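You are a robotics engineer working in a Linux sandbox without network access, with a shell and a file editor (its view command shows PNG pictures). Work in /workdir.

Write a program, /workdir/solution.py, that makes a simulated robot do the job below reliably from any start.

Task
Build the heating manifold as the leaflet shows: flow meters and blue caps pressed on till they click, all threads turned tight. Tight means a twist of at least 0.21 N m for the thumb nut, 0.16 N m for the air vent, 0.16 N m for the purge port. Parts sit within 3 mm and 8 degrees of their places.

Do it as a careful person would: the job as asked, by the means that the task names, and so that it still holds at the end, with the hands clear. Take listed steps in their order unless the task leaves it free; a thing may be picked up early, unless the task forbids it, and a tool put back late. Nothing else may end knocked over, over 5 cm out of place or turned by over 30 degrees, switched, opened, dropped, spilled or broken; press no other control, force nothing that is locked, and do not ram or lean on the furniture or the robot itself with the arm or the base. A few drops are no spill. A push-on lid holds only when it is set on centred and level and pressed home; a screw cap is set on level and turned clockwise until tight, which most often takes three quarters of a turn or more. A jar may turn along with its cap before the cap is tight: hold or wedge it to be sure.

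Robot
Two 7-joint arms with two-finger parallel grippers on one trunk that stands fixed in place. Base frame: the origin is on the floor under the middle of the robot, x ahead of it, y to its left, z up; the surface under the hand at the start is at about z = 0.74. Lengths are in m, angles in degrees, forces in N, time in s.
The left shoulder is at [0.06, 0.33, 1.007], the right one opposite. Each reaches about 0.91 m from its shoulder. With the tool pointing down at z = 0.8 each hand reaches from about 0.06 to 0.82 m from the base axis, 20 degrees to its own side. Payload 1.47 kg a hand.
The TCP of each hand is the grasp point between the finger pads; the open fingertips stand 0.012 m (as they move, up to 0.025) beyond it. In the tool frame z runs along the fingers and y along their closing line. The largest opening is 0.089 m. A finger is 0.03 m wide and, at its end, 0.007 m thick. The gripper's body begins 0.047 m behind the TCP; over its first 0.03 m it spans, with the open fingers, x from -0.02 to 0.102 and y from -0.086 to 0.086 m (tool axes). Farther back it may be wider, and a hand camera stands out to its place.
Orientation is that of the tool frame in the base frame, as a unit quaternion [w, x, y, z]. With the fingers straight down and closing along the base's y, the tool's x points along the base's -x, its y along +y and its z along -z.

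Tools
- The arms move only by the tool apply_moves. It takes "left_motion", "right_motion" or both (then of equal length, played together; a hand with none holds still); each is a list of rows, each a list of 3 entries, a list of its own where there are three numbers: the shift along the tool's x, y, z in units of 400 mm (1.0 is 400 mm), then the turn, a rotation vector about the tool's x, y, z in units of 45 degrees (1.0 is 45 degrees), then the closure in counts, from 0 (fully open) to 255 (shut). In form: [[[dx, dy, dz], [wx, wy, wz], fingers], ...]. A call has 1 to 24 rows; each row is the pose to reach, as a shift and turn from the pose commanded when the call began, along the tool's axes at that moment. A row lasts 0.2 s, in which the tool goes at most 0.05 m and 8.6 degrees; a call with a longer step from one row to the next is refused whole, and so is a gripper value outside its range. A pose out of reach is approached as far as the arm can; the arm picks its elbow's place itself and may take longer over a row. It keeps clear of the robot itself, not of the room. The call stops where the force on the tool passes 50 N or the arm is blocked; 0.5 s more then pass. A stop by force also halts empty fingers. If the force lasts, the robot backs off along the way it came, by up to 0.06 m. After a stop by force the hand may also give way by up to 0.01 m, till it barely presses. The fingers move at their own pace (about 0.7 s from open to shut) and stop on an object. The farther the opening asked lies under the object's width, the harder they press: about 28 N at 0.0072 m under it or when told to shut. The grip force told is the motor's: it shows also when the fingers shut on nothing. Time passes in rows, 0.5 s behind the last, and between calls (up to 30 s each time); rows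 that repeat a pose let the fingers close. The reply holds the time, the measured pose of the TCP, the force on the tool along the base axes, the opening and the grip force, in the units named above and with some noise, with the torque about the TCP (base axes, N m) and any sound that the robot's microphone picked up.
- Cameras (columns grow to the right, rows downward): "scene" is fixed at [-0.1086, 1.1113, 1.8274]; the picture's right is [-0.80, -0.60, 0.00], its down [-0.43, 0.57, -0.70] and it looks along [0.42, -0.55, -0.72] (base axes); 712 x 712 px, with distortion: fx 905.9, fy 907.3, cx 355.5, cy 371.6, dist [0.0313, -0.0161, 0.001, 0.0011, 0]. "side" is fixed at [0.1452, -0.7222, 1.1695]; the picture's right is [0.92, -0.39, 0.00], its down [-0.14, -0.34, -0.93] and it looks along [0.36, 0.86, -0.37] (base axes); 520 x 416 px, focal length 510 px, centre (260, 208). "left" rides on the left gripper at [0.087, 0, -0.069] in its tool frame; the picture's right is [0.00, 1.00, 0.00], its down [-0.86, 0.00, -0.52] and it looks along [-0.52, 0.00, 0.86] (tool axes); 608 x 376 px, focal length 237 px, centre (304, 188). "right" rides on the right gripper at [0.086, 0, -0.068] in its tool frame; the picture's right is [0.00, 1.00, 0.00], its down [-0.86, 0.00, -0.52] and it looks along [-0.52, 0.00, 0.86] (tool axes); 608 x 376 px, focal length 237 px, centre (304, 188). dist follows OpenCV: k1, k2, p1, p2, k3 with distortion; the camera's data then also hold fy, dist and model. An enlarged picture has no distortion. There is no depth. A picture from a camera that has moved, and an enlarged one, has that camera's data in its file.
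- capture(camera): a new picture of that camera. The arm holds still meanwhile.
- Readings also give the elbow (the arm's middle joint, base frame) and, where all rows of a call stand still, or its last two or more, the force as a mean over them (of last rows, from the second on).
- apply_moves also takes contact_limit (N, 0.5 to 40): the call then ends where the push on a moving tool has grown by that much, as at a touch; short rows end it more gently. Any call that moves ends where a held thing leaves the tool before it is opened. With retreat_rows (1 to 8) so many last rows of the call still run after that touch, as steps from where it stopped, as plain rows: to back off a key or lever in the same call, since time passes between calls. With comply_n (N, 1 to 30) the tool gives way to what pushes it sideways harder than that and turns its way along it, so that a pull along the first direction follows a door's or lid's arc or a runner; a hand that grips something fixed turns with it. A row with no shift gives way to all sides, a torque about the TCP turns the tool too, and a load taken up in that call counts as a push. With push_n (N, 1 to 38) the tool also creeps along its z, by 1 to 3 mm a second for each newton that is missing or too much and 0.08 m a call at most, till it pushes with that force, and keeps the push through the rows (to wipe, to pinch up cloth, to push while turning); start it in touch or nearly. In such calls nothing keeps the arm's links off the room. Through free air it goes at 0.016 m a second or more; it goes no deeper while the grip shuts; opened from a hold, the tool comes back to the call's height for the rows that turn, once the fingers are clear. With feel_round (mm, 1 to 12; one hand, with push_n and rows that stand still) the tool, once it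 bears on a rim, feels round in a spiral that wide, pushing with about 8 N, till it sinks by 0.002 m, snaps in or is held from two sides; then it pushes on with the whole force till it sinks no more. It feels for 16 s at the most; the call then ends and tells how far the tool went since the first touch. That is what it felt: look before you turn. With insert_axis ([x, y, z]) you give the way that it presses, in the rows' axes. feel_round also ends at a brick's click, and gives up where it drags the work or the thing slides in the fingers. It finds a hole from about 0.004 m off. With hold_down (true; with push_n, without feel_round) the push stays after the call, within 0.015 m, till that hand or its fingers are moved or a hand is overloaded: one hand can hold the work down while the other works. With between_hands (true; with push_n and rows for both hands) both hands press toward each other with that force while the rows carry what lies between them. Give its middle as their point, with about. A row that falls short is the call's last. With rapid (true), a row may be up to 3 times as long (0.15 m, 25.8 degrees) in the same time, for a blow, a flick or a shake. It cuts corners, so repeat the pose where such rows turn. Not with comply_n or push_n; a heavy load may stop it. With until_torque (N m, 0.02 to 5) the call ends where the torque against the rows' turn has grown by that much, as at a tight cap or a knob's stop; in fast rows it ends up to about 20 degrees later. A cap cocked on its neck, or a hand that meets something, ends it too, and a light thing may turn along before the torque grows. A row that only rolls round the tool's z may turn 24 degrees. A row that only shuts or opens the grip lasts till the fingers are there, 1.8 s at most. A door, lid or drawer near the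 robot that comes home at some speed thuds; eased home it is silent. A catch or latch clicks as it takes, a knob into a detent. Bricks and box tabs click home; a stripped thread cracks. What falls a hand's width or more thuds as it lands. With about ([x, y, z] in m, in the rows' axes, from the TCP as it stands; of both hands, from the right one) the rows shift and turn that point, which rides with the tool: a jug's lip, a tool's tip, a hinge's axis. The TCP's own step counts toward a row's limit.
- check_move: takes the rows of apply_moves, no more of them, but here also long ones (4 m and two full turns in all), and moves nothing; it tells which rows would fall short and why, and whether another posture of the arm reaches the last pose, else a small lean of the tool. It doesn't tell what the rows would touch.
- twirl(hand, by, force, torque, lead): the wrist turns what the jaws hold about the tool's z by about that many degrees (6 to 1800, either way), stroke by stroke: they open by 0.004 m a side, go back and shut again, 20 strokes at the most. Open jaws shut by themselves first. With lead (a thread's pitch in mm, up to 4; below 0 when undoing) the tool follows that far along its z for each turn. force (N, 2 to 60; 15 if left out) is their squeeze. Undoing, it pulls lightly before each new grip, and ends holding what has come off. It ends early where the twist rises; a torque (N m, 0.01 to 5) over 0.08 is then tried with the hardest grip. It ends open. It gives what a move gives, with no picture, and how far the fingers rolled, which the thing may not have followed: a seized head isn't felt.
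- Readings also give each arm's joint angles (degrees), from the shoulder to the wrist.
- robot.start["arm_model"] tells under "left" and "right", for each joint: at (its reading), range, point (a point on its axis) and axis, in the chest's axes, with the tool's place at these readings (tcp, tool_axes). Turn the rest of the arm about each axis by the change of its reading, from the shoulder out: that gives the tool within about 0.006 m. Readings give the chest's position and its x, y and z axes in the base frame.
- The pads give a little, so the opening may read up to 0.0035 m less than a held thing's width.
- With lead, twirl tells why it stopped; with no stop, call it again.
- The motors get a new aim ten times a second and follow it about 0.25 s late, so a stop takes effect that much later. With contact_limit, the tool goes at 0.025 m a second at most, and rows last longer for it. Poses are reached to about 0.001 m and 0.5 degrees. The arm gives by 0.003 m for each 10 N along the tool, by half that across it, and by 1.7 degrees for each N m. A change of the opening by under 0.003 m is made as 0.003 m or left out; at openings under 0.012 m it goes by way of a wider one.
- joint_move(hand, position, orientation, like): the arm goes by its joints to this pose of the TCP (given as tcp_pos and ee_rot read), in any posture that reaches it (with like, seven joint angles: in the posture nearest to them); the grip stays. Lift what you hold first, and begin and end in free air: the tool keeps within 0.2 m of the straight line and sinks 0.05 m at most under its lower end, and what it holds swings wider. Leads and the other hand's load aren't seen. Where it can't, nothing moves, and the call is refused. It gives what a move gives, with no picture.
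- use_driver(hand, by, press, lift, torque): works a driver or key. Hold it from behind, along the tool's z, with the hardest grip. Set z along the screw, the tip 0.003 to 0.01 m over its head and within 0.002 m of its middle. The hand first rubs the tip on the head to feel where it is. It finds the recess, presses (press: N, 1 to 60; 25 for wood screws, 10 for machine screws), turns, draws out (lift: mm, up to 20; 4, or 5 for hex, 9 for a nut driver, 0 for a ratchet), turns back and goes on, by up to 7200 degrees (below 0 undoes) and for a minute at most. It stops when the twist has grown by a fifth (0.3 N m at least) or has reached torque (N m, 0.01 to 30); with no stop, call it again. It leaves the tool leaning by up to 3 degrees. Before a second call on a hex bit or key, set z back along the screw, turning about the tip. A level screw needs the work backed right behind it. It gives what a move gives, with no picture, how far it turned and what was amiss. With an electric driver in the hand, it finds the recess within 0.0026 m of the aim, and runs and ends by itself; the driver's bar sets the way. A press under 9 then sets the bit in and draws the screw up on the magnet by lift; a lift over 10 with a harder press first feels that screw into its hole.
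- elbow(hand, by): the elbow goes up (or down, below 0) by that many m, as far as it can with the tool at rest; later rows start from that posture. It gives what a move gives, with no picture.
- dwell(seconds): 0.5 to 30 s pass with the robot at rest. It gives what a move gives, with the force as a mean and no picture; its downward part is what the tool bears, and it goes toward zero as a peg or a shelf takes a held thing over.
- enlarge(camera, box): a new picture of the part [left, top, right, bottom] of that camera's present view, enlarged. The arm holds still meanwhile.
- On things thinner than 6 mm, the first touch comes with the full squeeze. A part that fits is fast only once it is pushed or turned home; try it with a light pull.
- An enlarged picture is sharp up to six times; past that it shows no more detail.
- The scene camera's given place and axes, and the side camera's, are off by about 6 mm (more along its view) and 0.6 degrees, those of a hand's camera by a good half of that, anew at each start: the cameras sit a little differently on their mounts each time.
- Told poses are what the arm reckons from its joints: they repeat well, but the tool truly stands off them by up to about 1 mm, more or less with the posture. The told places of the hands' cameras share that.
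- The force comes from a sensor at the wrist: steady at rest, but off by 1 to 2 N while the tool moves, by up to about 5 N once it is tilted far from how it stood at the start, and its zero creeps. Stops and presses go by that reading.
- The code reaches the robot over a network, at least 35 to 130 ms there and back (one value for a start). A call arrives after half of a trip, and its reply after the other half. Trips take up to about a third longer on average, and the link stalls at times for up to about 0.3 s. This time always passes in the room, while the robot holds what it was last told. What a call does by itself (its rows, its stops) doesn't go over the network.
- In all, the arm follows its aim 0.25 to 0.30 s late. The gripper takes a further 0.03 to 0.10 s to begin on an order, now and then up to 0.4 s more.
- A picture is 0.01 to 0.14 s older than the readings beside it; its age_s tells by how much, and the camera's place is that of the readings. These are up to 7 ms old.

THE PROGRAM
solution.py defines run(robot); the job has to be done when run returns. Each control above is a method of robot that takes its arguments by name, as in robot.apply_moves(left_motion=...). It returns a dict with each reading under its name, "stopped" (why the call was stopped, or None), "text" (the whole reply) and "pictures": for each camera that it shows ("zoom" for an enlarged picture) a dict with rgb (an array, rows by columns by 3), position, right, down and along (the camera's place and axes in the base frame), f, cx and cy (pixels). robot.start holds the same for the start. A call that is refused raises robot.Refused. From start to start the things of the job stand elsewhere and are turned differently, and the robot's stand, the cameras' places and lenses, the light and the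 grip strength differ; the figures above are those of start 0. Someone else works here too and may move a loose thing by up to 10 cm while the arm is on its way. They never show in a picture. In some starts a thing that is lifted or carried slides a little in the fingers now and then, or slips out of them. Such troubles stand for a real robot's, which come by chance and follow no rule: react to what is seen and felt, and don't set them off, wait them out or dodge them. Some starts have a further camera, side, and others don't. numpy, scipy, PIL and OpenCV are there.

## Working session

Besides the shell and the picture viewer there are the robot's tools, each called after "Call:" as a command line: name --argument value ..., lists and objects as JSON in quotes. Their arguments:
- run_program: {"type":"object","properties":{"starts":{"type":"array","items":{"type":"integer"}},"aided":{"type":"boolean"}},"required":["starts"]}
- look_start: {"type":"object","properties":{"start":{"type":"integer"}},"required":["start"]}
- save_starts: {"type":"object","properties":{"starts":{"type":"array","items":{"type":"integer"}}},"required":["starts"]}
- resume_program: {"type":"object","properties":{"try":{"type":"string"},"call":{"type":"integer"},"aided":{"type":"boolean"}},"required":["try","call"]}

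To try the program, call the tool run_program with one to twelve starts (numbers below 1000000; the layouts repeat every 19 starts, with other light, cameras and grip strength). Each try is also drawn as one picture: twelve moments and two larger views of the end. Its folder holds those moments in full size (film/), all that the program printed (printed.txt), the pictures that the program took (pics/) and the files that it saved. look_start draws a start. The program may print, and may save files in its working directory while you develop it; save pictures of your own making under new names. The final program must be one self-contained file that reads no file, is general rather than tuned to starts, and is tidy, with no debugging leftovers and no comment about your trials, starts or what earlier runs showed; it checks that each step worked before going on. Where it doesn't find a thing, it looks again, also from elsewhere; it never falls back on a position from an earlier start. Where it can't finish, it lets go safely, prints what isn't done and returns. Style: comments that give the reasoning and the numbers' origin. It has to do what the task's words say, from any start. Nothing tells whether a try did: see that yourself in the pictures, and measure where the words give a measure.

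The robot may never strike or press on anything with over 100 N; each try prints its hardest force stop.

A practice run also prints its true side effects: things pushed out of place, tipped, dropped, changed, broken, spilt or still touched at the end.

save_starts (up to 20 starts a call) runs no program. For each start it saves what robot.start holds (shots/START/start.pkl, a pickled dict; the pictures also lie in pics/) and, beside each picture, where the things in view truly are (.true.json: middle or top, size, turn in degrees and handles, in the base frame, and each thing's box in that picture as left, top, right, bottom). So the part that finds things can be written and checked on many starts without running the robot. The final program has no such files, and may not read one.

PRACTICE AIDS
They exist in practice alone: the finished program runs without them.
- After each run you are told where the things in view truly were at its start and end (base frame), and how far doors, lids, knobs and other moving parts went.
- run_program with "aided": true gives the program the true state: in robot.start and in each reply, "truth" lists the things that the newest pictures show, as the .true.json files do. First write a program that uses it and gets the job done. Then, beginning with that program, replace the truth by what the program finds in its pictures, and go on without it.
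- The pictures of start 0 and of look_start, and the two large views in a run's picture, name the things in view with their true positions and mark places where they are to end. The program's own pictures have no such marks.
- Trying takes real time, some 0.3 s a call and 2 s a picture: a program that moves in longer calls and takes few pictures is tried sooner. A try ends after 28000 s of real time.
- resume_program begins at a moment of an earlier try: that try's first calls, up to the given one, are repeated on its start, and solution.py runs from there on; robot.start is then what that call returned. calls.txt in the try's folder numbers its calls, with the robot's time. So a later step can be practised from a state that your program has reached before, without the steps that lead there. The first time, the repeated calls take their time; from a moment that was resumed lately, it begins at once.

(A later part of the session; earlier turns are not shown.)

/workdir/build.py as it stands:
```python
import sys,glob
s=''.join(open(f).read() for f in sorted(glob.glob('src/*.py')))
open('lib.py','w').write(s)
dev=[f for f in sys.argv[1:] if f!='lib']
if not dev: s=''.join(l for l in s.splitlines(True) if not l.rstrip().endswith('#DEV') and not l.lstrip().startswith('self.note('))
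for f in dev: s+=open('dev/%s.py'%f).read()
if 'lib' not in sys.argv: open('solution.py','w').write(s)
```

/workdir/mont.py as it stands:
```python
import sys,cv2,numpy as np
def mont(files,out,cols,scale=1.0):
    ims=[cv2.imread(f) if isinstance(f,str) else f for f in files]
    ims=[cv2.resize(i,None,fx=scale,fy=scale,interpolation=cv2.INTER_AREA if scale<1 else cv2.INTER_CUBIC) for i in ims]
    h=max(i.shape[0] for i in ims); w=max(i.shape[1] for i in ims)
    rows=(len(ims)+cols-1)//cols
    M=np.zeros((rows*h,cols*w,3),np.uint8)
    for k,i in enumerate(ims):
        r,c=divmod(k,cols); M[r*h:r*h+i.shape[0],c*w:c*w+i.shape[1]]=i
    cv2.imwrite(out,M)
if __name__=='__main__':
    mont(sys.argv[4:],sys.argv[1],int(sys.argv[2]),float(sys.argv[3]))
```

View /workdir/v/a.png

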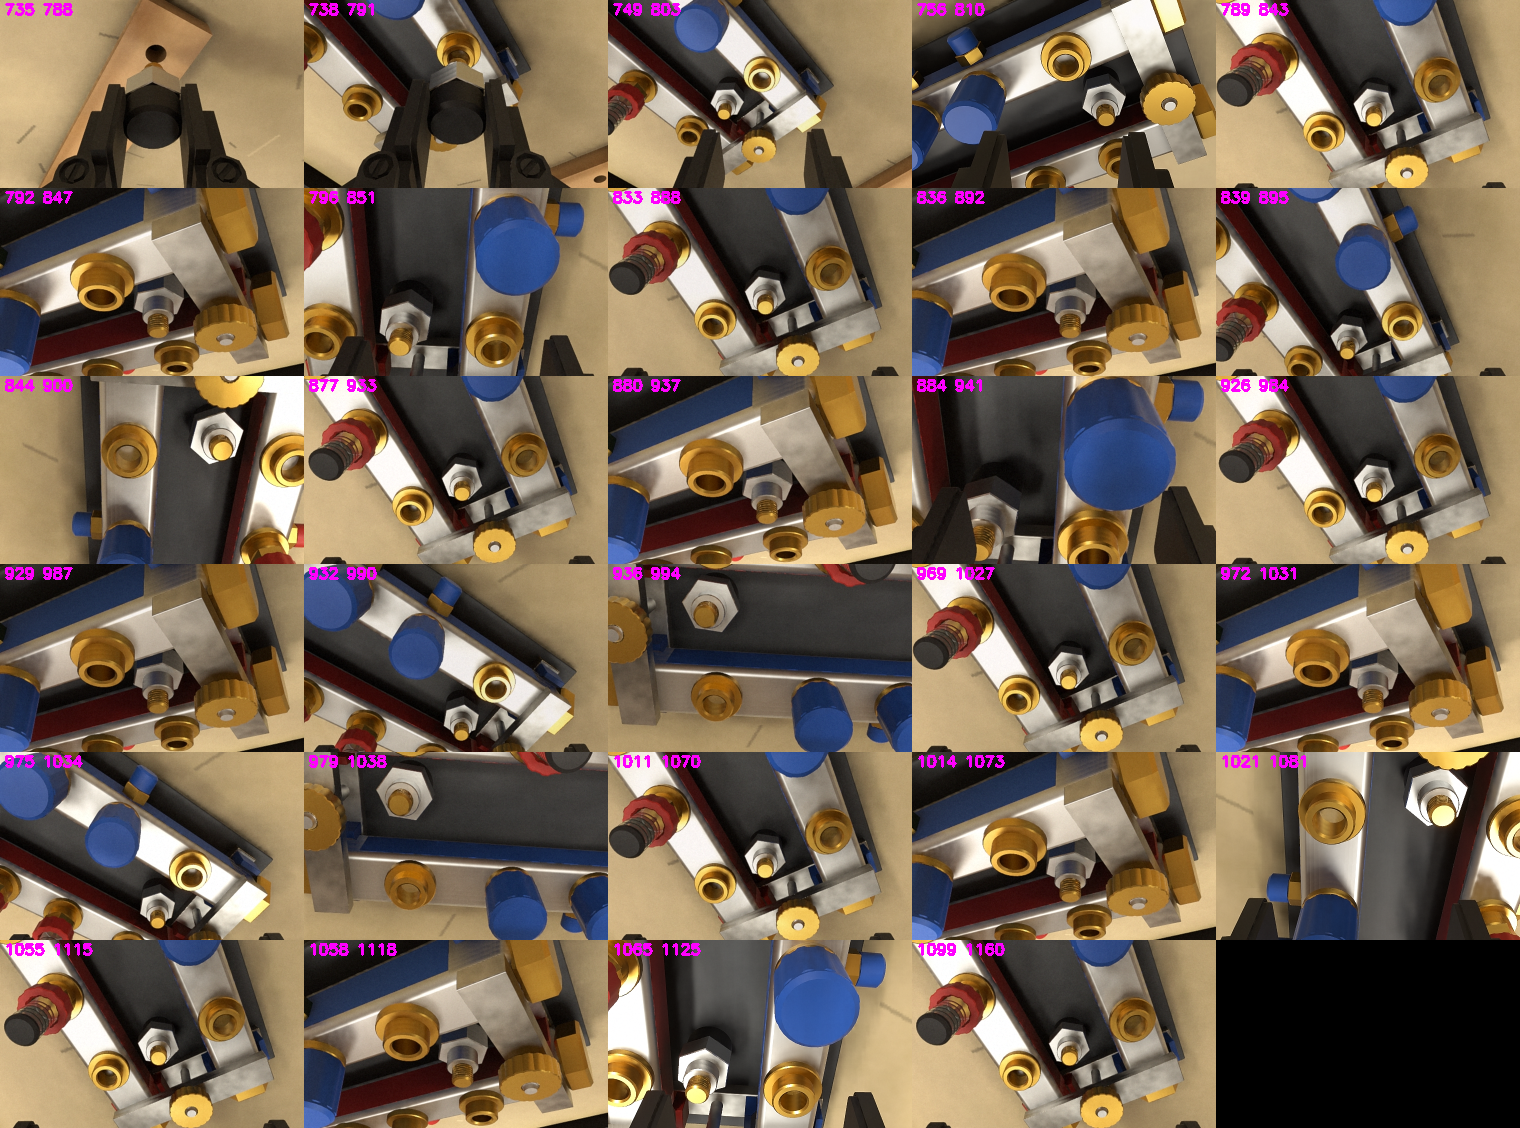

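```bash
cd /workdir && cat src/c_search.py
```

```text
# ------------------------------------------------------------ finding things

def look_down(view, images, spots, height):
    """The values of the view's images at these spots of a level plane; zero outside the picture."""
    pixels, _ = view.project(np.concatenate([spots, np.full((*spots.shape[:2], 1), height)], 2))
    return [cv2.remap(image, np.clip(pixels, -9, 9999).astype(np.float32), None, cv2.INTER_LINEAR) for image in images]


def plan(area, cell):
    """The spots of a grid over an area, which is given by its lowest and highest x and y."""
    return np.stack(np.meshgrid(*(np.arange(*ends, cell) for ends in np.transpose(area)), indexing='ij'), -1)


def find_table(views):
    """The area of the table top, from the rows and columns in which its colour shows.

    The floor has that colour too, so the near end is put where the robot's own stand ends.
    """
    spots = plan([(400, -900), (1100, 1200)], 5)
    bare = sum(look_down(view, [(view.likeness[0] - 0.5) * ~view.cover(view.fingers, 2).any(0)], spots, 0)[0]
               for view in views) > 0.1
    columns = np.flatnonzero(bare[:80].mean(0) > 0.75)
    rows = np.flatnonzero(bare[:, columns].mean(1) > 0.5)
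    return np.array([(180, spots[0, columns[0], 1]), spots[rows[-1], columns[-1]]], float) + [(0, 10), (-35, -10)]


def unexplained(view, known):
    """For each pixel, how far the known things leave it open (0 to 1)."""
    masks = view.cover(known, 1.5)
    explained = (masks * view.likeness).max(0)
    printed = masks[[MATERIALS.index('paper'), MATERIALS.index('unsure')]].any(0)
    return cv2.erode(1 - explained, np.ones((2, 2))) * ~(printed | view.cover(view.fingers, 1).any(0))


def template(kind, rest, cell):
    """80 points of a resting thing's upper surface and 30 of the table round it, with their materials."""
    thing = Thing(kind, rest)
    points, materials = thing.surface(cell)
    # Rare materials count for more, since they tell which way round a thing is.
    weights = np.bincount(materials)[materials] ** -0.5 * (materials != MATERIALS.index('unsure'))
    chosen = np.searchsorted(np.cumsum(weights), (np.arange(80) + 0.5) / 80 * weights.sum())
    rim = (thing.corners[:, None, :2] + 2 * cell * np.array([(1, 0), (0, 1), (-1, 0), (0, -1)])).reshape(-1, 2)
    rim = rim[ConvexHull(rim).vertices]
    rim = np.vstack([rim, rim[0]])
    along = np.r_[0, np.cumsum(norm(np.diff(rim, axis=0), axis=1))]
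    marks = np.arange(30) / 30 * along[-1]
    rim = np.c_[np.interp(marks, along, rim[:, 0]), np.interp(marks, along, rim[:, 1]), np.zeros(30)]
    return np.vstack([points[chosen], rim]), np.r_[materials[chosen], np.zeros(30, int)]


def suspects(kind, rests, views, openness, area, least=0.2):
    """The poses at which the kind's templates match the colours that the views show, the best first."""
    cell = float(np.clip(kind.radius / 25, 2.5, 6))
    spots, found = plan(area + [(0, 0), (100 * (kind is LEAFLET), 0)], cell), []     # it hides the table's end

    @cache
    def layer(material, height):
        """From -1 to 1; a pixel that could just as well show the table tells nothing."""
        images = [view.likeness[material] * (1 - 0.5 * view.likeness[0] * bool(material)) - 0.5 for view in views]
        votes, weights = sum(np.array(look_down(view, [image * weight, weight], spots, height))
                             for view, image, weight in zip(views, images, openness))
        return 2 * votes / (weights + 0.2)

    for rest in rests:
        points, materials = template(kind, rest, cell)
        keys, layers = np.unique(np.c_[materials, np.round(points[:, 2] / 2 / cell)].astype(int),
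                                 axis=0, return_inverse=True)
        maps = np.array([layer(material, level * 2 * cell) for material, level in keys], np.float32)
        rows, columns = np.nonzero(ndimage.maximum_filter(maps[1:].max(0), 5) > 0.3)
        border = int(abs(points).max() * 1.5 / cell) + 2
        maps = np.pad(maps, ((0, 0), (border, border), (border, border)))
        strides = np.array(maps.strides) // maps.itemsize
        starts = (rows + border) * strides[1] + columns + border
        yaws = (np.arange(-45, 46, 3) if kind is LEAFLET else np.arange(0, 360, 6) if kind.long
                else np.arange(0, 360, 15) if abs(rest[2, 2]) < 0.99 else [0])
        scores = np.zeros((len(yaws), len(rows)), np.float32)
        for row, yaw in zip(scores, yaws):
            for offset in np.c_[layers, np.round(carry(turn(z=yaw), points)[:, :2] / cell)].astype(int) @ strides:
                row += maps.ravel()[starts + offset]
        best = scores.max(0) / len(points)
        for _ in range(kind.count + (2 if kind.long else 8)):
            if not (best > least).any():
                break
            peak = best.argmax()
            at = spots[rows[peak], columns[peak]]
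            found.append((best[peak], shift(*at) @ turn(z=yaws[scores[:, peak].argmax()]) @ rest))
            best[norm(spots[rows, columns] - at, axis=1) < np.clip(kind.radius, 20, 60)] = -1
    return [Thing(kind, at) for _, at in sorted(found, key=lambda pair: -pair[0])]


def resting(kind, rests, views, openness, area, others):
    """Suspects that rest in these ways, on the table or flat on a long thing."""
    return [perch(guess, others) for guess in suspects(kind, rests, views, openness, area)]


def leaning(kind, views, openness, area, others):
    """Suspects that are caught on or against other things, up to the ports' height: two for each slant."""
    if kind not in HOLDS:
        return []
    if kind.long:
        pitches = np.degrees(np.arcsin(np.array([0, 14, -14, 30, -30, 50, -50]) / (kind.high - kind.low)[1]))
        ways = product(kind.rolls, pitches, (0, 5, 16, 33, 48))
    else:
        ways = product(np.linspace(0, 180, 9), [0], (0, 6, 13, 20, 30, 40, 48, 55, 62))
    ground, guesses, slants = Ground(others), [], Counter()
    for guess in suspects(kind, [kind.tipped(*way) for way in ways], views, openness, area, 0.05):
        slant = tuple(guess.pose[2, :3].round(2))
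        if slants[slant] < 2 and ground.over(guess.surface(5, -UP)[0], 4) < 5:
            guess.perched = True
            guesses.append(guess)
            slants[slant] += 1
    return guesses[:16]


def neighbours(thing, others, gap=150):
    return [other for other in others if other is not thing
            and norm(other.middle - thing.middle) < other.kind.radius + thing.kind.radius + gap]


def agreement(thing, views, others):
    """How well the views' colours bear the thing out (0 to 1), and how much of it they show.

    It must have its own colours, other ones than the place would have without it, and end
    where it should: 2 to 6 mm outside its outline the surroundings show.
    """
    others = neighbours(thing, others)
    hits, counts, shown = np.zeros(3), np.zeros(3), 0
    for view in views:
        pixels, depth = view.project(thing.corners)
        if not view.inside(pixels[depth > 10]).any():
            continue
        pixels = np.clip(pixels, -view.size, 2 * view.size)
        step = max(np.ptp(pixels, axis=0).max() / 50, 1)
        rim = np.ceil(max(6 * view.focal / depth.mean(), 5) / step)
        xs, ys = (np.arange(low, high, step)
                  for low, high in zip(pixels.min(0) - rim * step, pixels.max(0) + rim * step))
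        pixels = grid(xs, ys).round()
        reach, _, material = view.cast(pixels, [thing])
        before, _, behind = view.cast(pixels, others + view.fingers)
        apart = ndimage.distance_transform_edt(np.isinf(reach).reshape(len(xs), -1)).ravel()
        on = np.isfinite(reach) & (material != MATERIALS.index('unsure'))
        front = on & (reach < before) & view.inside(pixels)
        around = (apart > rim / 3) & (apart <= rim) & (behind != MATERIALS.index('unsure')) & view.inside(pixels)
        shown += front.sum() / max(on.sum(), 1)
        for index, (part, expected) in enumerate(((front, material), (around, behind), (front, behind))):
            columns, rows = pixels[part].astype(int).T
            hits[index] += view.likeness[expected[part], rows, columns].sum()
            counts[index] += part.sum()
    own, surroundings, anyway = hits / np.maximum(counts, 1)
    return own * surroundings * min((1 - anyway) / 0.4, 1), shown


def settle(thing, views, others, play=6):
    """Fits a resting thing from at most about play mm off; returns the support.

    One that lies on another thing may also be higher or lower than thought, and slanted.
    """
    views = [view for view in views if view.inside(view.project(thing.corners)[0]).any()]
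    scales = [scale for scale in (8, 4, 2, 1, 0.5) if scale <= play * 0.7]
    loose = play * thing.perched
    return fit([thing], views, neighbours(thing, others),
               (play, play, loose / 2, loose * 1.5, loose * 1.5, play), scales)


def sureness(thing, views, others, play):
    """Fits a resting thing to the views, and returns how well they then bear it out (0 to 1).

    Real things mostly score 0.4 to 0.8, chance likenesses under 0.3.  One with evenly
    spaced holes looks much the same one hole further on, so those places are tried too.
    """
    def score(at):
        guess = copy(thing)
        guess.pose = at
        support = settle(guess, views, others, play)
        colour, shown = agreement(guess, views, others)
        return colour * support * min(shown / min(0.6, 40 / guess.kind.radius), 1), guess.pose

    others = [other for other in others if other is not thing]
    scores = [score(thing.pose)]
    for pitch in {SUPPLY: (-50, 50), RETURN: (-50, 50), BLOCK: (-60, 60)}.get(thing.kind, ()):
        scores += [pair for pair in [score(scores[0][1] @ shift(y=pitch))] if pair[0] > 0.3]
    best, thing.pose = max(scores, key=lambda pair: pair[0])
    return best * (0.9 if thing.perched else 1)     # with more freedom a wrong pose fits a little better, too


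def perch(thing, others):
    """Raises a small thing onto whatever long thing is under its middle."""
    supports = [other for other in others if other.kind.long and other.kind is not LEAFLET]
    drop = cast(thing.middle * (1, 1, 0) + UP * 200, -UP[None], supports)[0][0]
    if np.isfinite(drop) and thing.kind.radius < 100:
        thing.pose, thing.perched = shift(z=200 - drop) @ thing.pose, True
    return thing


def lacking(kind, things):
    return sum(thing.kind is kind for thing in things) < kind.count


def find(kinds, views, known, area, former=None):
    """Adds to known the things of these kinds that it lacks and the views show, the surest first.

    What is found explains its pixels away, so a further round may bring out more.
    With former, things are known to have been elsewhere and may have tumbled.  Those places
    are tried too, but count for less if a close look has failed to show the thing there.
    """
    kinds = [kind for kind in kinds if lacking(kind, known)]
    openness = [unexplained(view, known) for view in views] if kinds else []
    judged = []
    for kind in kinds:
        earlier = [thing for thing in former or () if thing.kind is kind and not thing.host]
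        guesses = resting(kind, kind.rests[:1] if former is None else kind.rests, views, openness, area, known)
        guesses += [] if former is None else leaning(kind, views, openness, area, known)
        for thing in [copy(old) for old in earlier] + guesses:
            if agreement(thing, views, known)[0] > 0.15:
                score = sureness(thing, views, known, 12 if kind.long else 6)
                for old in earlier:
                    if norm(old.middle - thing.middle) < 5:
                        score, thing.doubts = score - 0.12 * old.doubts, old.doubts
                judged.append((score, thing))
    found = []
    for score, thing in sorted(judged, key=lambda pair: -pair[0]):
        thing.dbg = score  #DEV
        # Doubtful ones wait for a round in which nothing better is found.
        if (score > (0.35 if found else 0.25) and lacking(thing.kind, known)
                and not any(overlap(thing, other) for other in known)):
            known.append(thing)
            found.append(thing)
    return found + find(kinds, views, known, area, former) if found else []


def identify(hunches, views, others, spread):
    """The likeliest way that a thing rests near where it seems to be, from close views; and how sure that is.

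    Beside or on other things it may also lean at any angle, which views from two sides can tell.
    """
    kind, area = hunches[0].kind, hunches[0].middle[:2] + np.array([[-spread], [spread]])
    openness = [unexplained(view, others) for view in views]
    guesses = resting(kind, kind.rests, views, openness, area, others) + leaning(kind, views, openness, area, others)
    for guess in [copy(guess) for guess in guesses if lies(guess.pose) and not kind.long]:      # end for end
        across = np.cross(guess.axis, UP) / norm(guess.axis[:2])
        guess.pose = shift(*guess.middle) @ turn(*180 * across) @ shift(*-guess.middle) @ guess.pose
        guesses.append(guess)
    judged = [(sureness(guess, views, others, 6), guess) for guess in guesses + [copy(hunch) for hunch in hunches]
              if agreement(guess, views, others)[0] > 0.15]
    judged = [(score, guess) for score, guess in judged
              if guess.host or not any(overlap(guess, other) for other in others if not other.kind.long)]
    DBG[:] = sorted([(s, round(angle_between(g.axis, UP)), round(heading(g.axis)), g.perched, bool(g.host)) for s, g in judged], reverse=True)[:4]  #DEV
    return max(judged, key=lambda pair: pair[0], default=(0, hunches[0]))
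DBG=[]  #DEV


def as_one(group):
    """A thing with its riders, as the only one of a kind of its own."""
    solids = [Solid(MATERIALS[solid.material], carry(inv(group[0].pose) @ thing.pose, solid.corners))
              for thing in group for solid in thing.kind.solids]
    return Thing(Kind(group[0].kind.name, solids, long=True), group[0].pose)


def overlap(one, other):
    """Whether two things would take up the same room."""
    for thing, holder in ((one, other), (other, one)):
        middles = carry(inv(holder.pose) @ thing.pose, [solid.middle for solid in thing.kind.solids])
        if any((middles @ solid.planes[:, :3].T + solid.planes[:, 3]).max(1).min() < 2 for solid in holder.kind.solids):
            return True
    return False


def lies_on(upper, lower):
    return upper.perched and upper is not lower and np.isfinite(cast(upper.middle, -UP[None], [lower])[0][0])
```

```bash
cd /workdir; for d in runs/043_start* runs/048_*; do echo == $d; awk '/ plan .*(purge|vent)/{p=1} p' $d/out.txt | grep -E ' (plan|bear|down|twirl|TROUBLE|regrip|hold) ' | cut -c1-230 | grep -A30 -E 'plan.*purge.*return' | grep -E ' (bear|down|twirl|TROUBLE)' | head -9; done
```

```text
== runs/043_start100
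== runs/043_start101
== runs/043_start102
== runs/043_start103
== runs/043_start104
== runs/043_start105
== runs/043_start106
== runs/043_start107
== runs/043_start108
== runs/043_start109
== runs/043_start110
== runs/043_start111
== runs/048_start100
== runs/048_start3056
```

```bash
cd /workdir && cat src/e_plan.py
```

```text
# ------------------------------------------------------------------ planning

class Ground:
    """The heights of everything on the table, in cells of 2 mm, widened by several margins."""

    MARGINS = ((14, 0), (8, 0.4), (4, 1.5), (2, 5), (0, 20))    # each with the cost of having no more room than that
    CORNER, SHAPE = np.array([-200, -1000]), (750, 1150)

    def __init__(self, things):
        heights = np.zeros(self.SHAPE, np.float32)
        for thing in things + [Thing(MOUNT, shift(x, y)) for x, y, _ in SHOULDERS.values()]:
            points = thing.surface(1.9)[0]
            np.maximum.at(heights, self.cells(points), points[:, 2])
        self.heights = {margin: cv2.dilate(heights, cv2.getStructuringElement(cv2.MORPH_ELLIPSE, (margin + 1,) * 2))
                        for margin, _ in self.MARGINS}

    def cells(self, points):
        return tuple(((points[:, :2] - self.CORNER) / 2).astype(int).clip(0, np.subtract(self.SHAPE, 1)).T)

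    def over(self, points, margin=14):
        """How far the points could sink before one is beside or on something."""
        return (points[:, 2] - self.heights[margin][self.cells(points)]).min()

    def room(self, point):
        """How far it is from a point to the nearest thing."""
        return 2 * norm(np.argwhere(self.heights[0] > 0) - np.ravel(self.cells(point[None])), axis=1).min()

    def squeeze(self, tool, opening, least=2):
        """The cost of coming straight down to a pose; infinite if the hand has less than the least room."""
        points = carry(tool, hand_skin(round(opening)))
        if self.over(points, least) < 0.5:
            return np.inf
        return next(cost for margin, cost in self.MARGINS if self.over(points, margin) >= 0.5)


class Hold(NamedTuple):
    """Where a kind is held, and how it may be let go."""
    tips: float             # upright: the fingertips' height in the thing's frame
    station: float          # lying, or long: the place along it
    topple: float = 1       # let go leaning by this much, it still falls upright: its shape tells


# Bars are held at their balance point, between two outlets.  Parts that lie are held so far
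# from the foot that the fingers stay clear of what they are then stood on.
HOLDS = {SUPPLY: Hold(3, 5), RETURN: Hold(3, 5), STRAP: Hold(1.5, 0), NUT: Hold(4.5, 9, 62), RING: Hold(1.5, 6, 50),
         CAP: Hold(8, 24, 20), INSERT: Hold(13.5, 22), METER: Hold(21.5, 41), VENT: Hold(30, 40), PURGE: Hold(34, 38)}
# Long things as they may be rolled: the roll, the width then, and how far off the station the hold is.
# A bar on its side is held by its foot and the top of one of the middle ports.
FACES = {STRAP: [(roll, 10 if roll else 20, along) for roll in (0, 90, -90) for along in (0, -30, 30)],
         **dict.fromkeys(BARS, [(0, 32.4, 0), (180, 32.4, 0), *product((90, -90), [46], (22, -22))])}
STEMS = {METER: 12, INSERT: 12, VENT: 10, PURGE: 10}        # their lengths


def lowest_tip(tool, opening):
    return carry(tool, hand_skin(round(opening))[:2 * len(FINGER_SKIN)])[:, 2].min()


def pinch(thing, point, orientation, lowest, width=None):
    """The tool pose with the pads' lowest part over a point and the fingers down to this height,
    and how wide the thing is between them there."""
    def place(width):
        tool = orientation @ shift(11 * np.sin(2 * np.arcsin(orientation[2, 0])), 0, 5 - fingertip(width))
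        return shift(point[0], point[1], lowest - lowest_tip(tool, width)) @ tool

    if not width:
        width, seen_from = 0, inv(place(25))
        for solid in thing.kind.solids:
            core = carry(thing.pose, np.outer(np.linspace(*np.sort(solid.corners[:, 2])[[0, -1]], 12), UP))
            x, _, z = carry(seen_from, core).T
            if ((abs(x) < 16) & (abs(z - fingertip(25) + 20) < 21) & (core[:, 2] > lowest - 0.5)).any():
                width = max(width, 2 * norm(solid.corners[:, :2], axis=1).max())
    return place(width), width


def grasps(thing):
    """The ways to hold a thing as it rests: for each style, the width, a cost and tool poses.

    The poses of one style hold the thing alike, but for a turn about its axis.
    """
    kind, hold, foot, styles = thing.kind, HOLDS[thing.kind], thing.corners[:, 2].min(), {}
    if kind.long:
        for (roll, width, along), tilt, yaw in product(FACES[kind], (0, 15, 30, 45, -15, -30, -45), (90, 270)):
            rest = kind.tipped(roll)
            tips = rest[2, 3] + (-8.5 if roll else hold.tips)
            tool, _ = pinch(thing, (0, hold.station + along), tool_pose((0, 0, 0), yaw, tilt), tips, width)
            styles[tilt, yaw, along, roll] = width, 5 * bool(along), [thing.pose @ inv(rest) @ tool]
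    elif abs(thing.axis[2]) > 0.94:     # within 20 degrees of upright; else the fingers must shut across its slant
        upright = thing.axis[2] > 0
        point = carry(thing.pose, (0, 0, hold.tips if upright else hold.station + 8))
        centred = Thing(kind, shift(*-point[:2]) @ thing.pose)
        for tilt in (0, 15, 25, 35, 45, -15, -30, -45) + (() if upright else (58, -58)):
            tool, width = pinch(centred, (0, 0), tool_pose((0, 0, 0), 0, tilt), max(point[2], foot + 1.2))
            styles[tilt, upright] = width, 0, shift(*point[:2]) @ SPINS @ tool
    else:
        for tilt, flip, along in product((0, 20, 35, 45, 55, -20, -35, -45, -55), (0, 180), (0, 8, -22)):
            if 6 <= hold.station + along <= kind.high[2] - 5:
                point = carry(thing.pose, (0, 0, hold.station + along))
                orientation = tool_pose((0, 0, 0), heading(thing.axis) + flip, tilt)
                tool, width = pinch(thing, point, orientation, max(foot + 1.2, point[2] - 12))
                styles[tilt, flip, along] = (
                    width, max(abs(tilt) - 45, 0) / 10 + 2 * (tilt < 0) + 2 * bool(along), [tool])
    return {style: grasp for style, grasp in styles.items() if grasp[0] >= 10}


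def snatches(thing):
    """Rough holds from above, for a tight place: at any yaw, off the middle, or leaning toward a finger.

    Yields the width, a cost and the tool pose.  The pads must reach below the widest part.
    """
    points = np.vstack([thing.corners, thing.surface(2)[0]])
    foot, top = points[:, 2].min(), points[:, 2].max()
    highest = thing.middle[2] - 2.5 if lies(thing.pose) else top - 5
    for yaw, offset, roll in product(range(0, 360, 15), (0, -5, 5, -10, 10), (0, -10, 10, -20, 20)):
        level = tool_pose(thing.middle, yaw) @ shift(offset)
        local = carry(inv(level), points)
        ys = local[abs(local[:, 0]) < 16, 1]
        width, rise = np.ptp(ys), np.ptp(ys) * abs(np.sin(np.radians(roll))) / 2
        for height, cost in ((foot + 1.5 + 1.5 * rise, 0), (highest - rise, 1)):
            if width < 80 and foot + 1 < height - rise and height + rise <= highest + 0.1:
                tips = shift(z=height - thing.middle[2]) @ level @ shift(y=ys.min() + width / 2) @ turn(x=roll)
                yield width, cost + abs(offset) / 4 + abs(roll) / 8 + width / 20, tips @ shift(z=-fingertip(width))


SPINS = np.array([turn(z=angle) for angle in range(0, 360, 15)])


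def spins(kind):
    """The turns about its axis that leave a thing as good as it was."""
    return SPINS[:1] if kind in BARS else SPINS[::12] if kind.long else SPINS


class Reach(NamedTuple):
    cost: float
    tool: np.ndarray
    opening: float


class Move(NamedTuple):
    """One hand takes a thing and puts it at a stop: a pose, on a host or (None) on the table."""
    cost: float
    hand: Hand
    take: Reach
    give: Reach
    width: float
    host: Thing
    stop: np.ndarray
    rough: bool = False     # the thing may turn in the fingers


class Planner:
    """Finds the cheapest few moves that bring one thing somewhere.

    On the way a part can be stood in a wooden block, which gets a lying one upright, or be put
    down on the table, which turns it, brings it nearer or hands it to the other arm.
    """

    def __init__(self, thing, hands, things, spots):
        self.thing, self.kind, self.hands, self.spots = thing, thing.kind, hands, spots
        # A move is worth about a pose at the very end of the reach, and more once some have been made.
        self.each_move = 4 + 3 * thing.moves
        others = [other for other in things if other is not thing]
        self.ground, self.holes = Ground(others), []
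        self.known_takes, self.known_releases, self.known_gives, self.known_routes = {}, {}, {}, {}
        for block, y in product([other for other in others if other.kind is BLOCK and self.kind in STEMS], BLOCK_HOLES):
            seat = block.pose @ shift(0, y, BLOCK_TOP - STEMS[self.kind])
            if self.ground.over(seat[None, :3, 3] + UP * 20) > 0 and norm(seat[:2, 3] - thing.middle[:2]) > 10:
                self.holes.append((block, seat))

    def reach(self, hand, tools, width, costs=0, tight=False):
        """The best of these poses for a hand that opens a little wider than width, or None."""
        tools, best = np.reshape(tools, (-1, 4, 4)), Reach(np.inf, None, 0)
        strains = hand.strain(tools) + costs
        for index in np.argsort(strains):
            for spare, cost in ((14, 0), (7, 1), (4, 4))[:2 + tight]:
                if strains[index] + cost < best.cost:
                    cost += strains[index] + self.ground.squeeze(tools[index], width + spare, 0 if tight else 2)
                    best = min(best, Reach(cost, tools[index], width + spare), key=lambda reach: reach.cost)
        return best if np.isfinite(best.cost) else None

    def takes(self, at):
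        if at.tobytes() not in self.known_takes:
            self.known_takes[at.tobytes()] = [
                (hand, style, width, cost, take) for style, (width, cost, tools) in grasps(Thing(self.kind, at)).items()
                for hand in self.hands if (take := self.reach(hand, tools, width))]
        return self.known_takes[at.tobytes()]

    def releases(self, style, grip, width, slope):
        """The ways to let go over the origin so that the thing comes to rest with its axis at this slope.

        The hand tilts by 60 degrees at most, and its fingers need room over the table, so
        the last bit of a turn and a fall of up to 12 mm may be left to the thing's weight.
        """
        if (style, slope) not in self.known_releases:
            found = self.known_releases[style, slope] = []
            x, _, z = (tool_pose((0, 0, 0), 0) @ inv(grip))[:3, 2]
            upright = float(np.clip(-np.degrees(np.arctan2(x, z)), -60, 60))
            for tilt in {style[0], round(upright), *range(-60, 61, 15)}:
                tool = tool_pose((0, 0, 0), 0, tilt)
                held = Thing(self.kind, tool @ inv(grip))
                lean, foot = abs(angle_between(held.axis, UP) - slope), held.corners[:, 2].min()
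                fall = max(1.1 + foot - lowest_tip(tool, width), 0)
                if (lean < (25 if 45 < slope < 135 else HOLDS[self.kind].topple)
                        and fall < (12 if self.kind is not INSERT or slope else 1)):
                    found.append((lean / 10 + fall / 3, shift(*-held.middle[:2], fall - foot) @ tool))
        return self.known_releases[style, slope]

    def give(self, hand, style, grip, width, host, stop):
        """The best pose at which a hand with this hold leaves the thing at a stop, or None."""
        key = hand, style, stop.tobytes()
        if key not in self.known_gives:
            tools, costs = stop @ spins(self.kind) @ grip, 0
            if host and host.kind is BLOCK:     # if the fingers are in the way, 3 mm of the stem in the hole will do
                fall = max(STEMS[self.kind] + 1.1 - lowest_tip(grip, width), 0)
                tools = shift(z=fall) @ tools if fall < STEMS[self.kind] - 3 else []
            elif not host and self.kind.long:
                if self.kind is STRAP and lies(grip):       # held on its edge: from 40 degrees it falls flat
                    tools = [stop @ spin @ STRAP.tipped(roll) @ grip for spin in spins(STRAP) for roll in (40, -40)]
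                tools = [shift(z=max(1.1 - lowest_tip(tool, width + 7), 0)) @ tool for tool in tools]
            elif not host:
                tools, costs, over = [], [], shift(*carry(stop, self.kind.middle)[:2])
                for cost, tool in self.releases(style, grip, width, round(angle_between(stop[:3, 2], UP))):
                    turns = [turn(z=heading(stop[:3, 2]) - heading((tool @ inv(grip))[:3, 2]))] if lies(stop) else SPINS
                    tools += list(over @ turns @ tool)
                    costs += [cost] * len(turns)
            self.known_gives[key] = self.reach(hand, tools, width, np.array(costs)) if len(tools) else None
        return self.known_gives[key]

    def move(self, at, host, stop, straight=False):
        """The cheapest move from a pose to a stop, or None; straight is with the fingers along its axis."""
        moves = []
        for hand, style, width, cost, take in self.takes(at):
            grip = inv(at) @ take.tool
            if (not straight or grip[2, 2] < -0.98) and (give := self.give(hand, style, grip, width, host, stop)):
                moves.append(Move(cost + take.cost + give.cost + self.each_move, hand, take, give, width, host, stop))
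        return min(moves, key=lambda move: move.cost, default=None)

    def stops(self, rest):
        """Free places on the table for the thing to rest in this way."""
        yaws = range(0, 360, 45) if lies(rest) or self.kind.long else [0]
        points = Thing(self.kind, rest).surface(4)[0] * (1.3, 1.3, 0)
        places = [shift(*spot) @ turn(z=yaw) for spot in self.spots for yaw in yaws]
        free = [place for place in places if self.ground.over(carry(place, points)) >= 0]
        return [(None, place @ rest) for place in free[:120]]

    @cached_property
    def upright_stops(self):
        return self.holes + ([] if lies(self.kind.rests[0]) else self.stops(self.kind.rests[0]))

    @cached_property
    def lying_stops(self):
        """Not for long things, which gain nothing by it."""
        rests = [rest for rest in self.kind.rests if lies(rest) and not self.kind.long]
        return self.stops(rests[0]) if rests else []

    def route(self, at, host, seat, count):
        """The cheapest way to a seat in exactly count moves: its cost and its first move."""
        if (at.tobytes(), count) not in self.known_routes:
            options = [(np.inf, None)]
            if count == 1:
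                options += [(move.cost, move) for move in [self.move(at, host, seat, straight=True)] if move]
            for stop in self.upright_stops if count == 2 else self.lying_stops if count == 3 else []:
                if move := self.move(at, *stop):
                    detour = (norm(stop[1][:2, 3] - at[:2, 3]) + norm(stop[1][:2, 3] - seat[:2, 3])) / 500
                    wobbly = 2 * (self.kind is INSERT and not stop[0])      # it stands on a thin stem
                    options.append((move.cost + detour + wobbly + self.route(stop[1], host, seat, count - 1)[0], move))
            self.known_routes[at.tobytes(), count] = min(options, key=lambda option: option[0])
        return self.known_routes[at.tobytes(), count]

    def toward(self, host, seat):
        """The cost and the first move of the best way to a seat; the move is None if there is no way."""
        best = np.inf, None
        for count in (1, 2, 3):
            if best[0] > count * (self.each_move + 2):
                best = min(best, self.route(self.thing.pose, host, seat, count), key=lambda option: option[0])
        return best

    def aside(self):
        """A move that just gets the thing away from where it is to where there is room, or None."""
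        at, rests = self.thing.pose, self.kind.rests
        if self.kind.long:      # turned back toward its foot as far as a leaning hand can
            rest = next(rest for rest in sorted(rests, key=lambda rest: -rest[2, 2])
                        if self.kind is STRAP or rest[2, :3] @ at[2, :3] > 0.6)
        else:
            rest = min(rests[:3], key=lambda rest: abs(rest[2, 2] - at[2, 2]))
        stops = [stop for _, stop in self.stops(rest) if norm(stop[:2, 3] - at[:2, 3]) > 80]
        moves = (self.rolls() or [move for stop in stops if (move := self.move(at, None, stop))]
                 or (self.drags() if self.kind in BARS else self.snatch(stops)))
        return min(moves, key=lambda move: move.cost - min(self.ground.room(move.stop[:3, 3]), 100) / 20, default=None)

    def rolls(self):
        """Moves that roll a fallen bar back toward its foot, by the hexagon or the square tube at one end.

        Leaning by more than 35 degrees, the lower finger would meet the table.  It is enough to get
        the bar over its next edge; the last of these is at 45 degrees.
        """
        moves, at = [], self.thing.pose
        rolled = np.degrees(np.arctan2(-at[2, 0], at[2, 2]))
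        if self.kind not in BARS or abs(rolled) < 30:
            return []
        flats = [(150, 36, flat) for flat in range(30, 360, 60)] + [(115, 32.4, flat) for flat in range(0, 360, 90)]
        for hand, end, (station, width, flat), yaw, tilt, most in product(
                self.hands, (-1, 1), flats, (90, 270), (0, 25, -25), (35, 20, 8)):
            lean = wrap(rolled + flat)
            by = np.clip(lean - rolled, -most, most) - lean
            if abs(lean) < 45 and abs(rolled + by) < (33 if abs(rolled) < 90 else abs(rolled) - 24):
                grip = (turn(y=flat) @ tool_pose((0, end * station, abs(tilt) / 8), yaw, tilt)
                        @ shift(z=-fingertip(width)))
                take, give = (self.reach(hand, tool, width, tight=True) for tool in (at @ grip, at @ turn(y=by) @ grip))
                if take and give:
                    moves.append(Move(take.cost + give.cost - abs(by) / 10,
                                      hand, take, give, width, None, at @ turn(y=by), True))
        return moves

    def drags(self):
        """Moves that draw a hemmed-in bar by one end, lengthwise or round its other end, to where it can be lifted."""
        moves, at = [], self.thing.pose
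        flat = at @ turn(y=90 * round(np.degrees(np.arctan2(at[2, 0], at[2, 2])) / 90))
        underside = self.thing.surface(6, -UP)[0] + 8 * UP
        for end, (pull, by) in product((-1, 1), ((40, 0), (70, 0), (0, 12), (0, -12), (40, 12), (40, -12))):
            pivot = shift(*carry(at, (0, -140 * end, 0)))
            motion = shift(*at[:3, 1] * (1, 1, 0) * end * pull) @ pivot @ turn(z=by) @ inv(pivot)
            if not self.takes(motion @ at):
                continue
            bumps = np.mean(carry(motion, underside)[:, 2]
                            < self.ground.heights[0][self.ground.cells(carry(motion, underside))])
            for hand, yaw, tilt in product(self.hands, (90, 270), (0, 25, -25)):
                tool = flat @ tool_pose((0, 115 * end, 0), yaw, tilt) @ shift(z=-fingertip(32.4))
                take, give = (self.reach(hand, where, 32.4, tight=True) for where in (tool, motion @ tool))
                if take and give:
                    moves.append(Move(take.cost + give.cost + 300 * bumps,
                                      hand, take, give, 32.4, None, motion @ at, True))
        return moves

    def snatch(self, stops):
        """Rough moves with each hand's best hold.  The thing is let go with the fingers straight down."""
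        moves, holds = [], [] if self.kind.long else list(snatches(self.thing))
        for hand in self.hands:
            takes = [(take, width) for width, cost, tool in holds
                     if (take := self.reach(hand, tool, width, cost, tight=True))]
            for take, width in sorted(takes, key=lambda pair: pair[0].cost)[:1]:
                tool = tool_pose((0, 0, 0), 0)
                held = Thing(self.kind, tool @ inv(take.tool) @ self.thing.pose)
                tool = shift(*-held.middle[:2], max(-held.corners[:, 2].min(), fingertip(width) + 1.1)) @ tool
                moves += [Move(take.cost + give.cost, hand, take, give, width, None, stop, rough=True) for stop in stops
                          if (give := self.reach(hand, shift(*carry(stop, self.kind.middle)[:2]) @ SPINS @ tool,
                                                 width))]
        return moves
```

```bash
cd /workdir && tail -22 runs/043_start101/out.txt | cut -c1-220; cat dev/trace.py | head -60; cat off.py
```

```text
862 look vent n122 0.64 (0.88 1.00) [ 0.5 -0.  -0. ]
867 hold vent n123 0.77 4.03 -1.00 4.0:0.56 4.3:0.55 4.6:0.55 5.0:0.54
871 hold vent n124 0.77 -0.87 -1.00 -0.9:0.37 -0.9:0.37 0.4:0.36 0.6:0.35
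871 line vent 0.80 [0.4 0.4 0.1]
880 bear vent 13.6/0.0 12.4/0.0 11.1/-0.1 9.4/-0.1 8.1/0.3 8.0/5.3 8.2/5.2 8.2/5.4 | 8.19 [-5.5 -0.1 -6.1] [-4.1  0.2 -3.5] 
880 down vent 8.19 [-0.2 -0.4  5.4] 30.00
883 hold vent n125 0.77 -0.91 -1.00 -0.9:0.38 -0.9:0.38 0.1:0.37 0.4:0.37
883 line vent 0.80 [-0.   0.2  0.1]
893 bear vent 13.3/0.0 12.3/0.0 11.1/0.1 9.6/0.1 8.3/0.6 7.8/4.3 6.5/0.1 5.0/0.2 | 3.41 [-3.3 -0.3 -1.5] [ 0.   0.  -0.2] 
895 down vent -1.22 [0.3 0.2 0.1] 30.00
898 inspect vent n126 -0.9:0.49/0.75 3.6:0.33/0.60 4.9:0.30/0.58 8.3:0.19/0.49 [0.1 0.2]
898 plan vent left [465.6 529.1  39.8] 7.00 supply bar [394.6 123.7] [0, 0] 30.00
901 look vent n127 0.72 (0.87 1.00) [ 2.3  1.7 -0. ]
906 hold vent n128 0.72 0.86 -1.00 0.9:0.52 0.8:0.52 0.9:0.52 0.8:0.52
910 hold vent n129 0.71 0.65 -1.00 0.6:0.40 0.7:0.40 0.7:0.39 8.1:0.21
910 line vent 0.82 [ 0.1  0.1 -0.2]
918 bear vent 14.2/0.0 12.8/0.0 11.1/0.1 9.6/0.0 8.4/0.3 7.9/2.0 | 5.31 [ 0.4  0.2 -5.3] [ 1.5  1.5 -0.2] 
918 down vent 5.31 [ 0.3 -2.1  0.2] 30.00
919 twirl vent 2.21 900.00 None
921 twirl vent 0.71 1435.00 the twist at the wrist rose to the torque asked for
924 inspect vent n130 -1.3:0.64/0.85 0.1:0.62/0.83 6.3:0.34/0.57 8.2:0.32/0.55 [ 0.1 -0.2]
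927 end, cpu 141.97


# ---- development trace
import pickle, traceback, time as _time
np.set_printoptions(precision=1, suppress=True, linewidth=220)
_N=[0,0]; _T=[None]; _OUT=open('out.txt','a',buffering=1)
def _fmt(a): return '%.2f'%a if isinstance(a,(float,np.floating)) else '('+' '.join(map(_fmt,a))+')' if isinstance(a,tuple) else str(a)
def say(*a): _OUT.write('%d '%_N[0]+' '.join(map(_fmt,a))+'\n')
def _state(b): return dict(things=[(t.kind.name,t.pose,t.perched,b.things.index(t.host) if t.host in b.things else None) for t in b.things],area=b.area,spots=b.spots,hands=[(h.mount,h.table_tint,h.asked) for h in b.hands])
def _note(self,tag,thing,views,*a):
    names=[]
    for v in views:
        _N[1]+=1; names.append('n%03d'%_N[1])
        pickle.dump(dict(truth=_T[0],jpg=v.raw,f=v.focal,cx=v.centre[0]+.5,cy=v.centre[1]+.5,tool=v.tool,opening=v.opening,side=v.hand.side,tag=tag,index=self.things.index(thing) if thing in self.things else None,**_state(self)),open(names[-1]+'.pkl','wb'))
    if views and thing and _T[0]:
        ts=[t for t in (_T[0]['things'] if isinstance(_T[0],dict) else _T[0]) if t['name']==thing.kind.name]
        mid=thing.middle if thing.kind not in(SUPPLY,RETURN) else carry(thing.pose,(-7.5 if thing.kind is SUPPLY else 7.5,10,6))
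        es=sorted([(norm(e:=np.array(t['centre'])*1000-TABLE-mid),i,e) for i,t in enumerate(ts)],key=lambda a:a[:2])
        if es and es[0][0]<25: t=ts[es[0][1]]; a+=('TRUE',views[0].tool[:3,:3].T@es[0][2],'tilt %.0f/%.0f'%(t['tilt'],angle_between(thing.axis,UP)))
    say(tag,thing.kind.name.split()[-1] if thing else '',*(names[:1]+names[-1:] if len(names)>2 else names),*a)
Bench.note=_note
Errand.note=lambda s,tag,*m: s.bench.note(tag,s.thing,*m)
_vi=View.__init__
def _view_init(self,picture,hand): _vi(self,picture,hand); self.raw=cv2.imencode('.png',np.asarray(picture['rgb']))[1]
View.__init__=_view_init
class _Robot:
    def __init__(s,r):
        s.r=r; s.start=r.start; s.Refused=r.Refused
        if 'left' not in s.start.get('pictures',{}) or 'right' not in s.start['pictures']:
            a=r.capture(camera='left')['pictures']; s.start=dict(r.dwell(seconds=.5)); s.start['pictures']={**a,**r.capture(camera='right')['pictures']}
    def __getattr__(s,name):
        def call(**k):
            _N[0]+=1; r=getattr(s.r,name)(**k)
            if r.get('stopped') and not k.get('contact_limit') and name!='twirl': say('  stopped',name,r['stopped'][:150])
            if r.get('truth') and name in('enlarge','capture'): _T[:]=[r['truth']]
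            if r.get('heard'): say('  heard',r['heard'])
            return r
        return call
_cross=Bench.cross
def _cross2(self,hand,goal,opening=None,**k):
    _cross(self,hand,goal,opening,**k); e=norm((hand.at-goal[:3,3])[:2]); a=norm(rotation_vector(hand.pose@inv(goal)))
    if e>3 or a>2: say('  SHORT',hand.side,goal[:3,3],e,a,hand.read('joint angles'))
Bench.cross=_cross2
_run=run
def run(robot):
    try: _run(_Robot(robot))
    except Exception: say(traceback.format_exc()[-700:])
    say('end, cpu',_time.process_time())
# offline helpers
import pickle,glob,json,os,time,sys
os.system('python3 build.py lib')
from lib import *
from mont import mont
np.set_printoptions(precision=2,suppress=True,linewidth=200)
class FH:
    def __init__(s,side,mount): s.side=side; s.mount=mount; s.table_tint=None
def survey(k,cal=True):
    L=pickle.load(open(glob.glob('runs/01[89]_start%d'%k)[0]+'/log.pkl','rb')); H={}; V=[]
    for l in L:
        h=H.setdefault(l['side'],FH(l['side'],l['mount'])); h.pose=l['tool']; h.opening=l['opening']; v=View(l,h); v.tag=l['tag']; v.rgb=l['rgb']; V.append(v)
    if cal:
        C=pickle.load(open('cal.pkl','rb'))
        for s in H: H[s].mount=C[k,s]
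    return H,V
NAME={k.name:k for k in KINDS}
def true_thing(t):
    k=NAME[t['name']]; c=np.array(t['centre'])*1000-TABLE; y=t['yaw']
    if k is PLATE: return Thing(k,shift(c[0],c[1],0)@turn(z=y+90))
    if k in(SUPPLY,RETURN): return Thing(k,shift(*c)@turn(z=y)@shift(10,7.5 if k is SUPPLY else -7.5,-6)@turn(z=90))
    if t['tilt']>45: return Thing(k,shift(c[0],c[1],0)@turn(z=y)@[r for r in k.rests if lies(r)][0])
    return Thing(k,shift(*c)@turn(z=y)@shift(*-k.middle))
def truth(k):
    T={}
    for f in glob.glob('shots/%d/pics/*.true.json'%(k%19)):
        for t in json.load(open(f))['things']: T[(t['name'],tuple(t['centre']))]=t
    return [true_thing(t) for t in T.values()]
def overlay(v,things,others=None,s=1,col=(0,255,0),im=None):
    if im is None: im=cv2.resize(np.ascontiguousarray(v.rgb[:,:,::-1]),None,fx=s,fy=s,interpolation=cv2.INTER_CUBIC)
    for u in (v.project(np.reshape(v.outline(things,v.fingers if others is None else others)[0],(-1,3)))[0]+.5)*s-.5: cv2.circle(im,(int(u[0]*16),int(u[1]*16)),8,col,-1,cv2.LINE_AA,4)
    return im
def settint(H,V):
    for h in H.values():
        h.table_tint=table_tint([v for v in V if v.hand is h and v.tag=='survey'])
def note(run,n):
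    d=pickle.load(open('runs/%s/n%03d.pkl'%(run,n),'rb')); d['rgb']=cv2.imdecode(d['jpg'],1)
    m,tt,_=d['hands'][d['side']=='right']; h=FH(d['side'],m); h.table_tint=tt; h.pose=d['tool']; h.opening=d['opening']
    v=View(d,h); v.rgb=d['rgb']; K=[Thing(NAME[t[0]],t[1]) for t in d['things']]
    for t,(_,_,p,i) in zip(K,d['things']): t.perched=p; t.host=None if i is None else K[i]
    return v,K,(None if d['index'] is None else K[d['index']]),d
```

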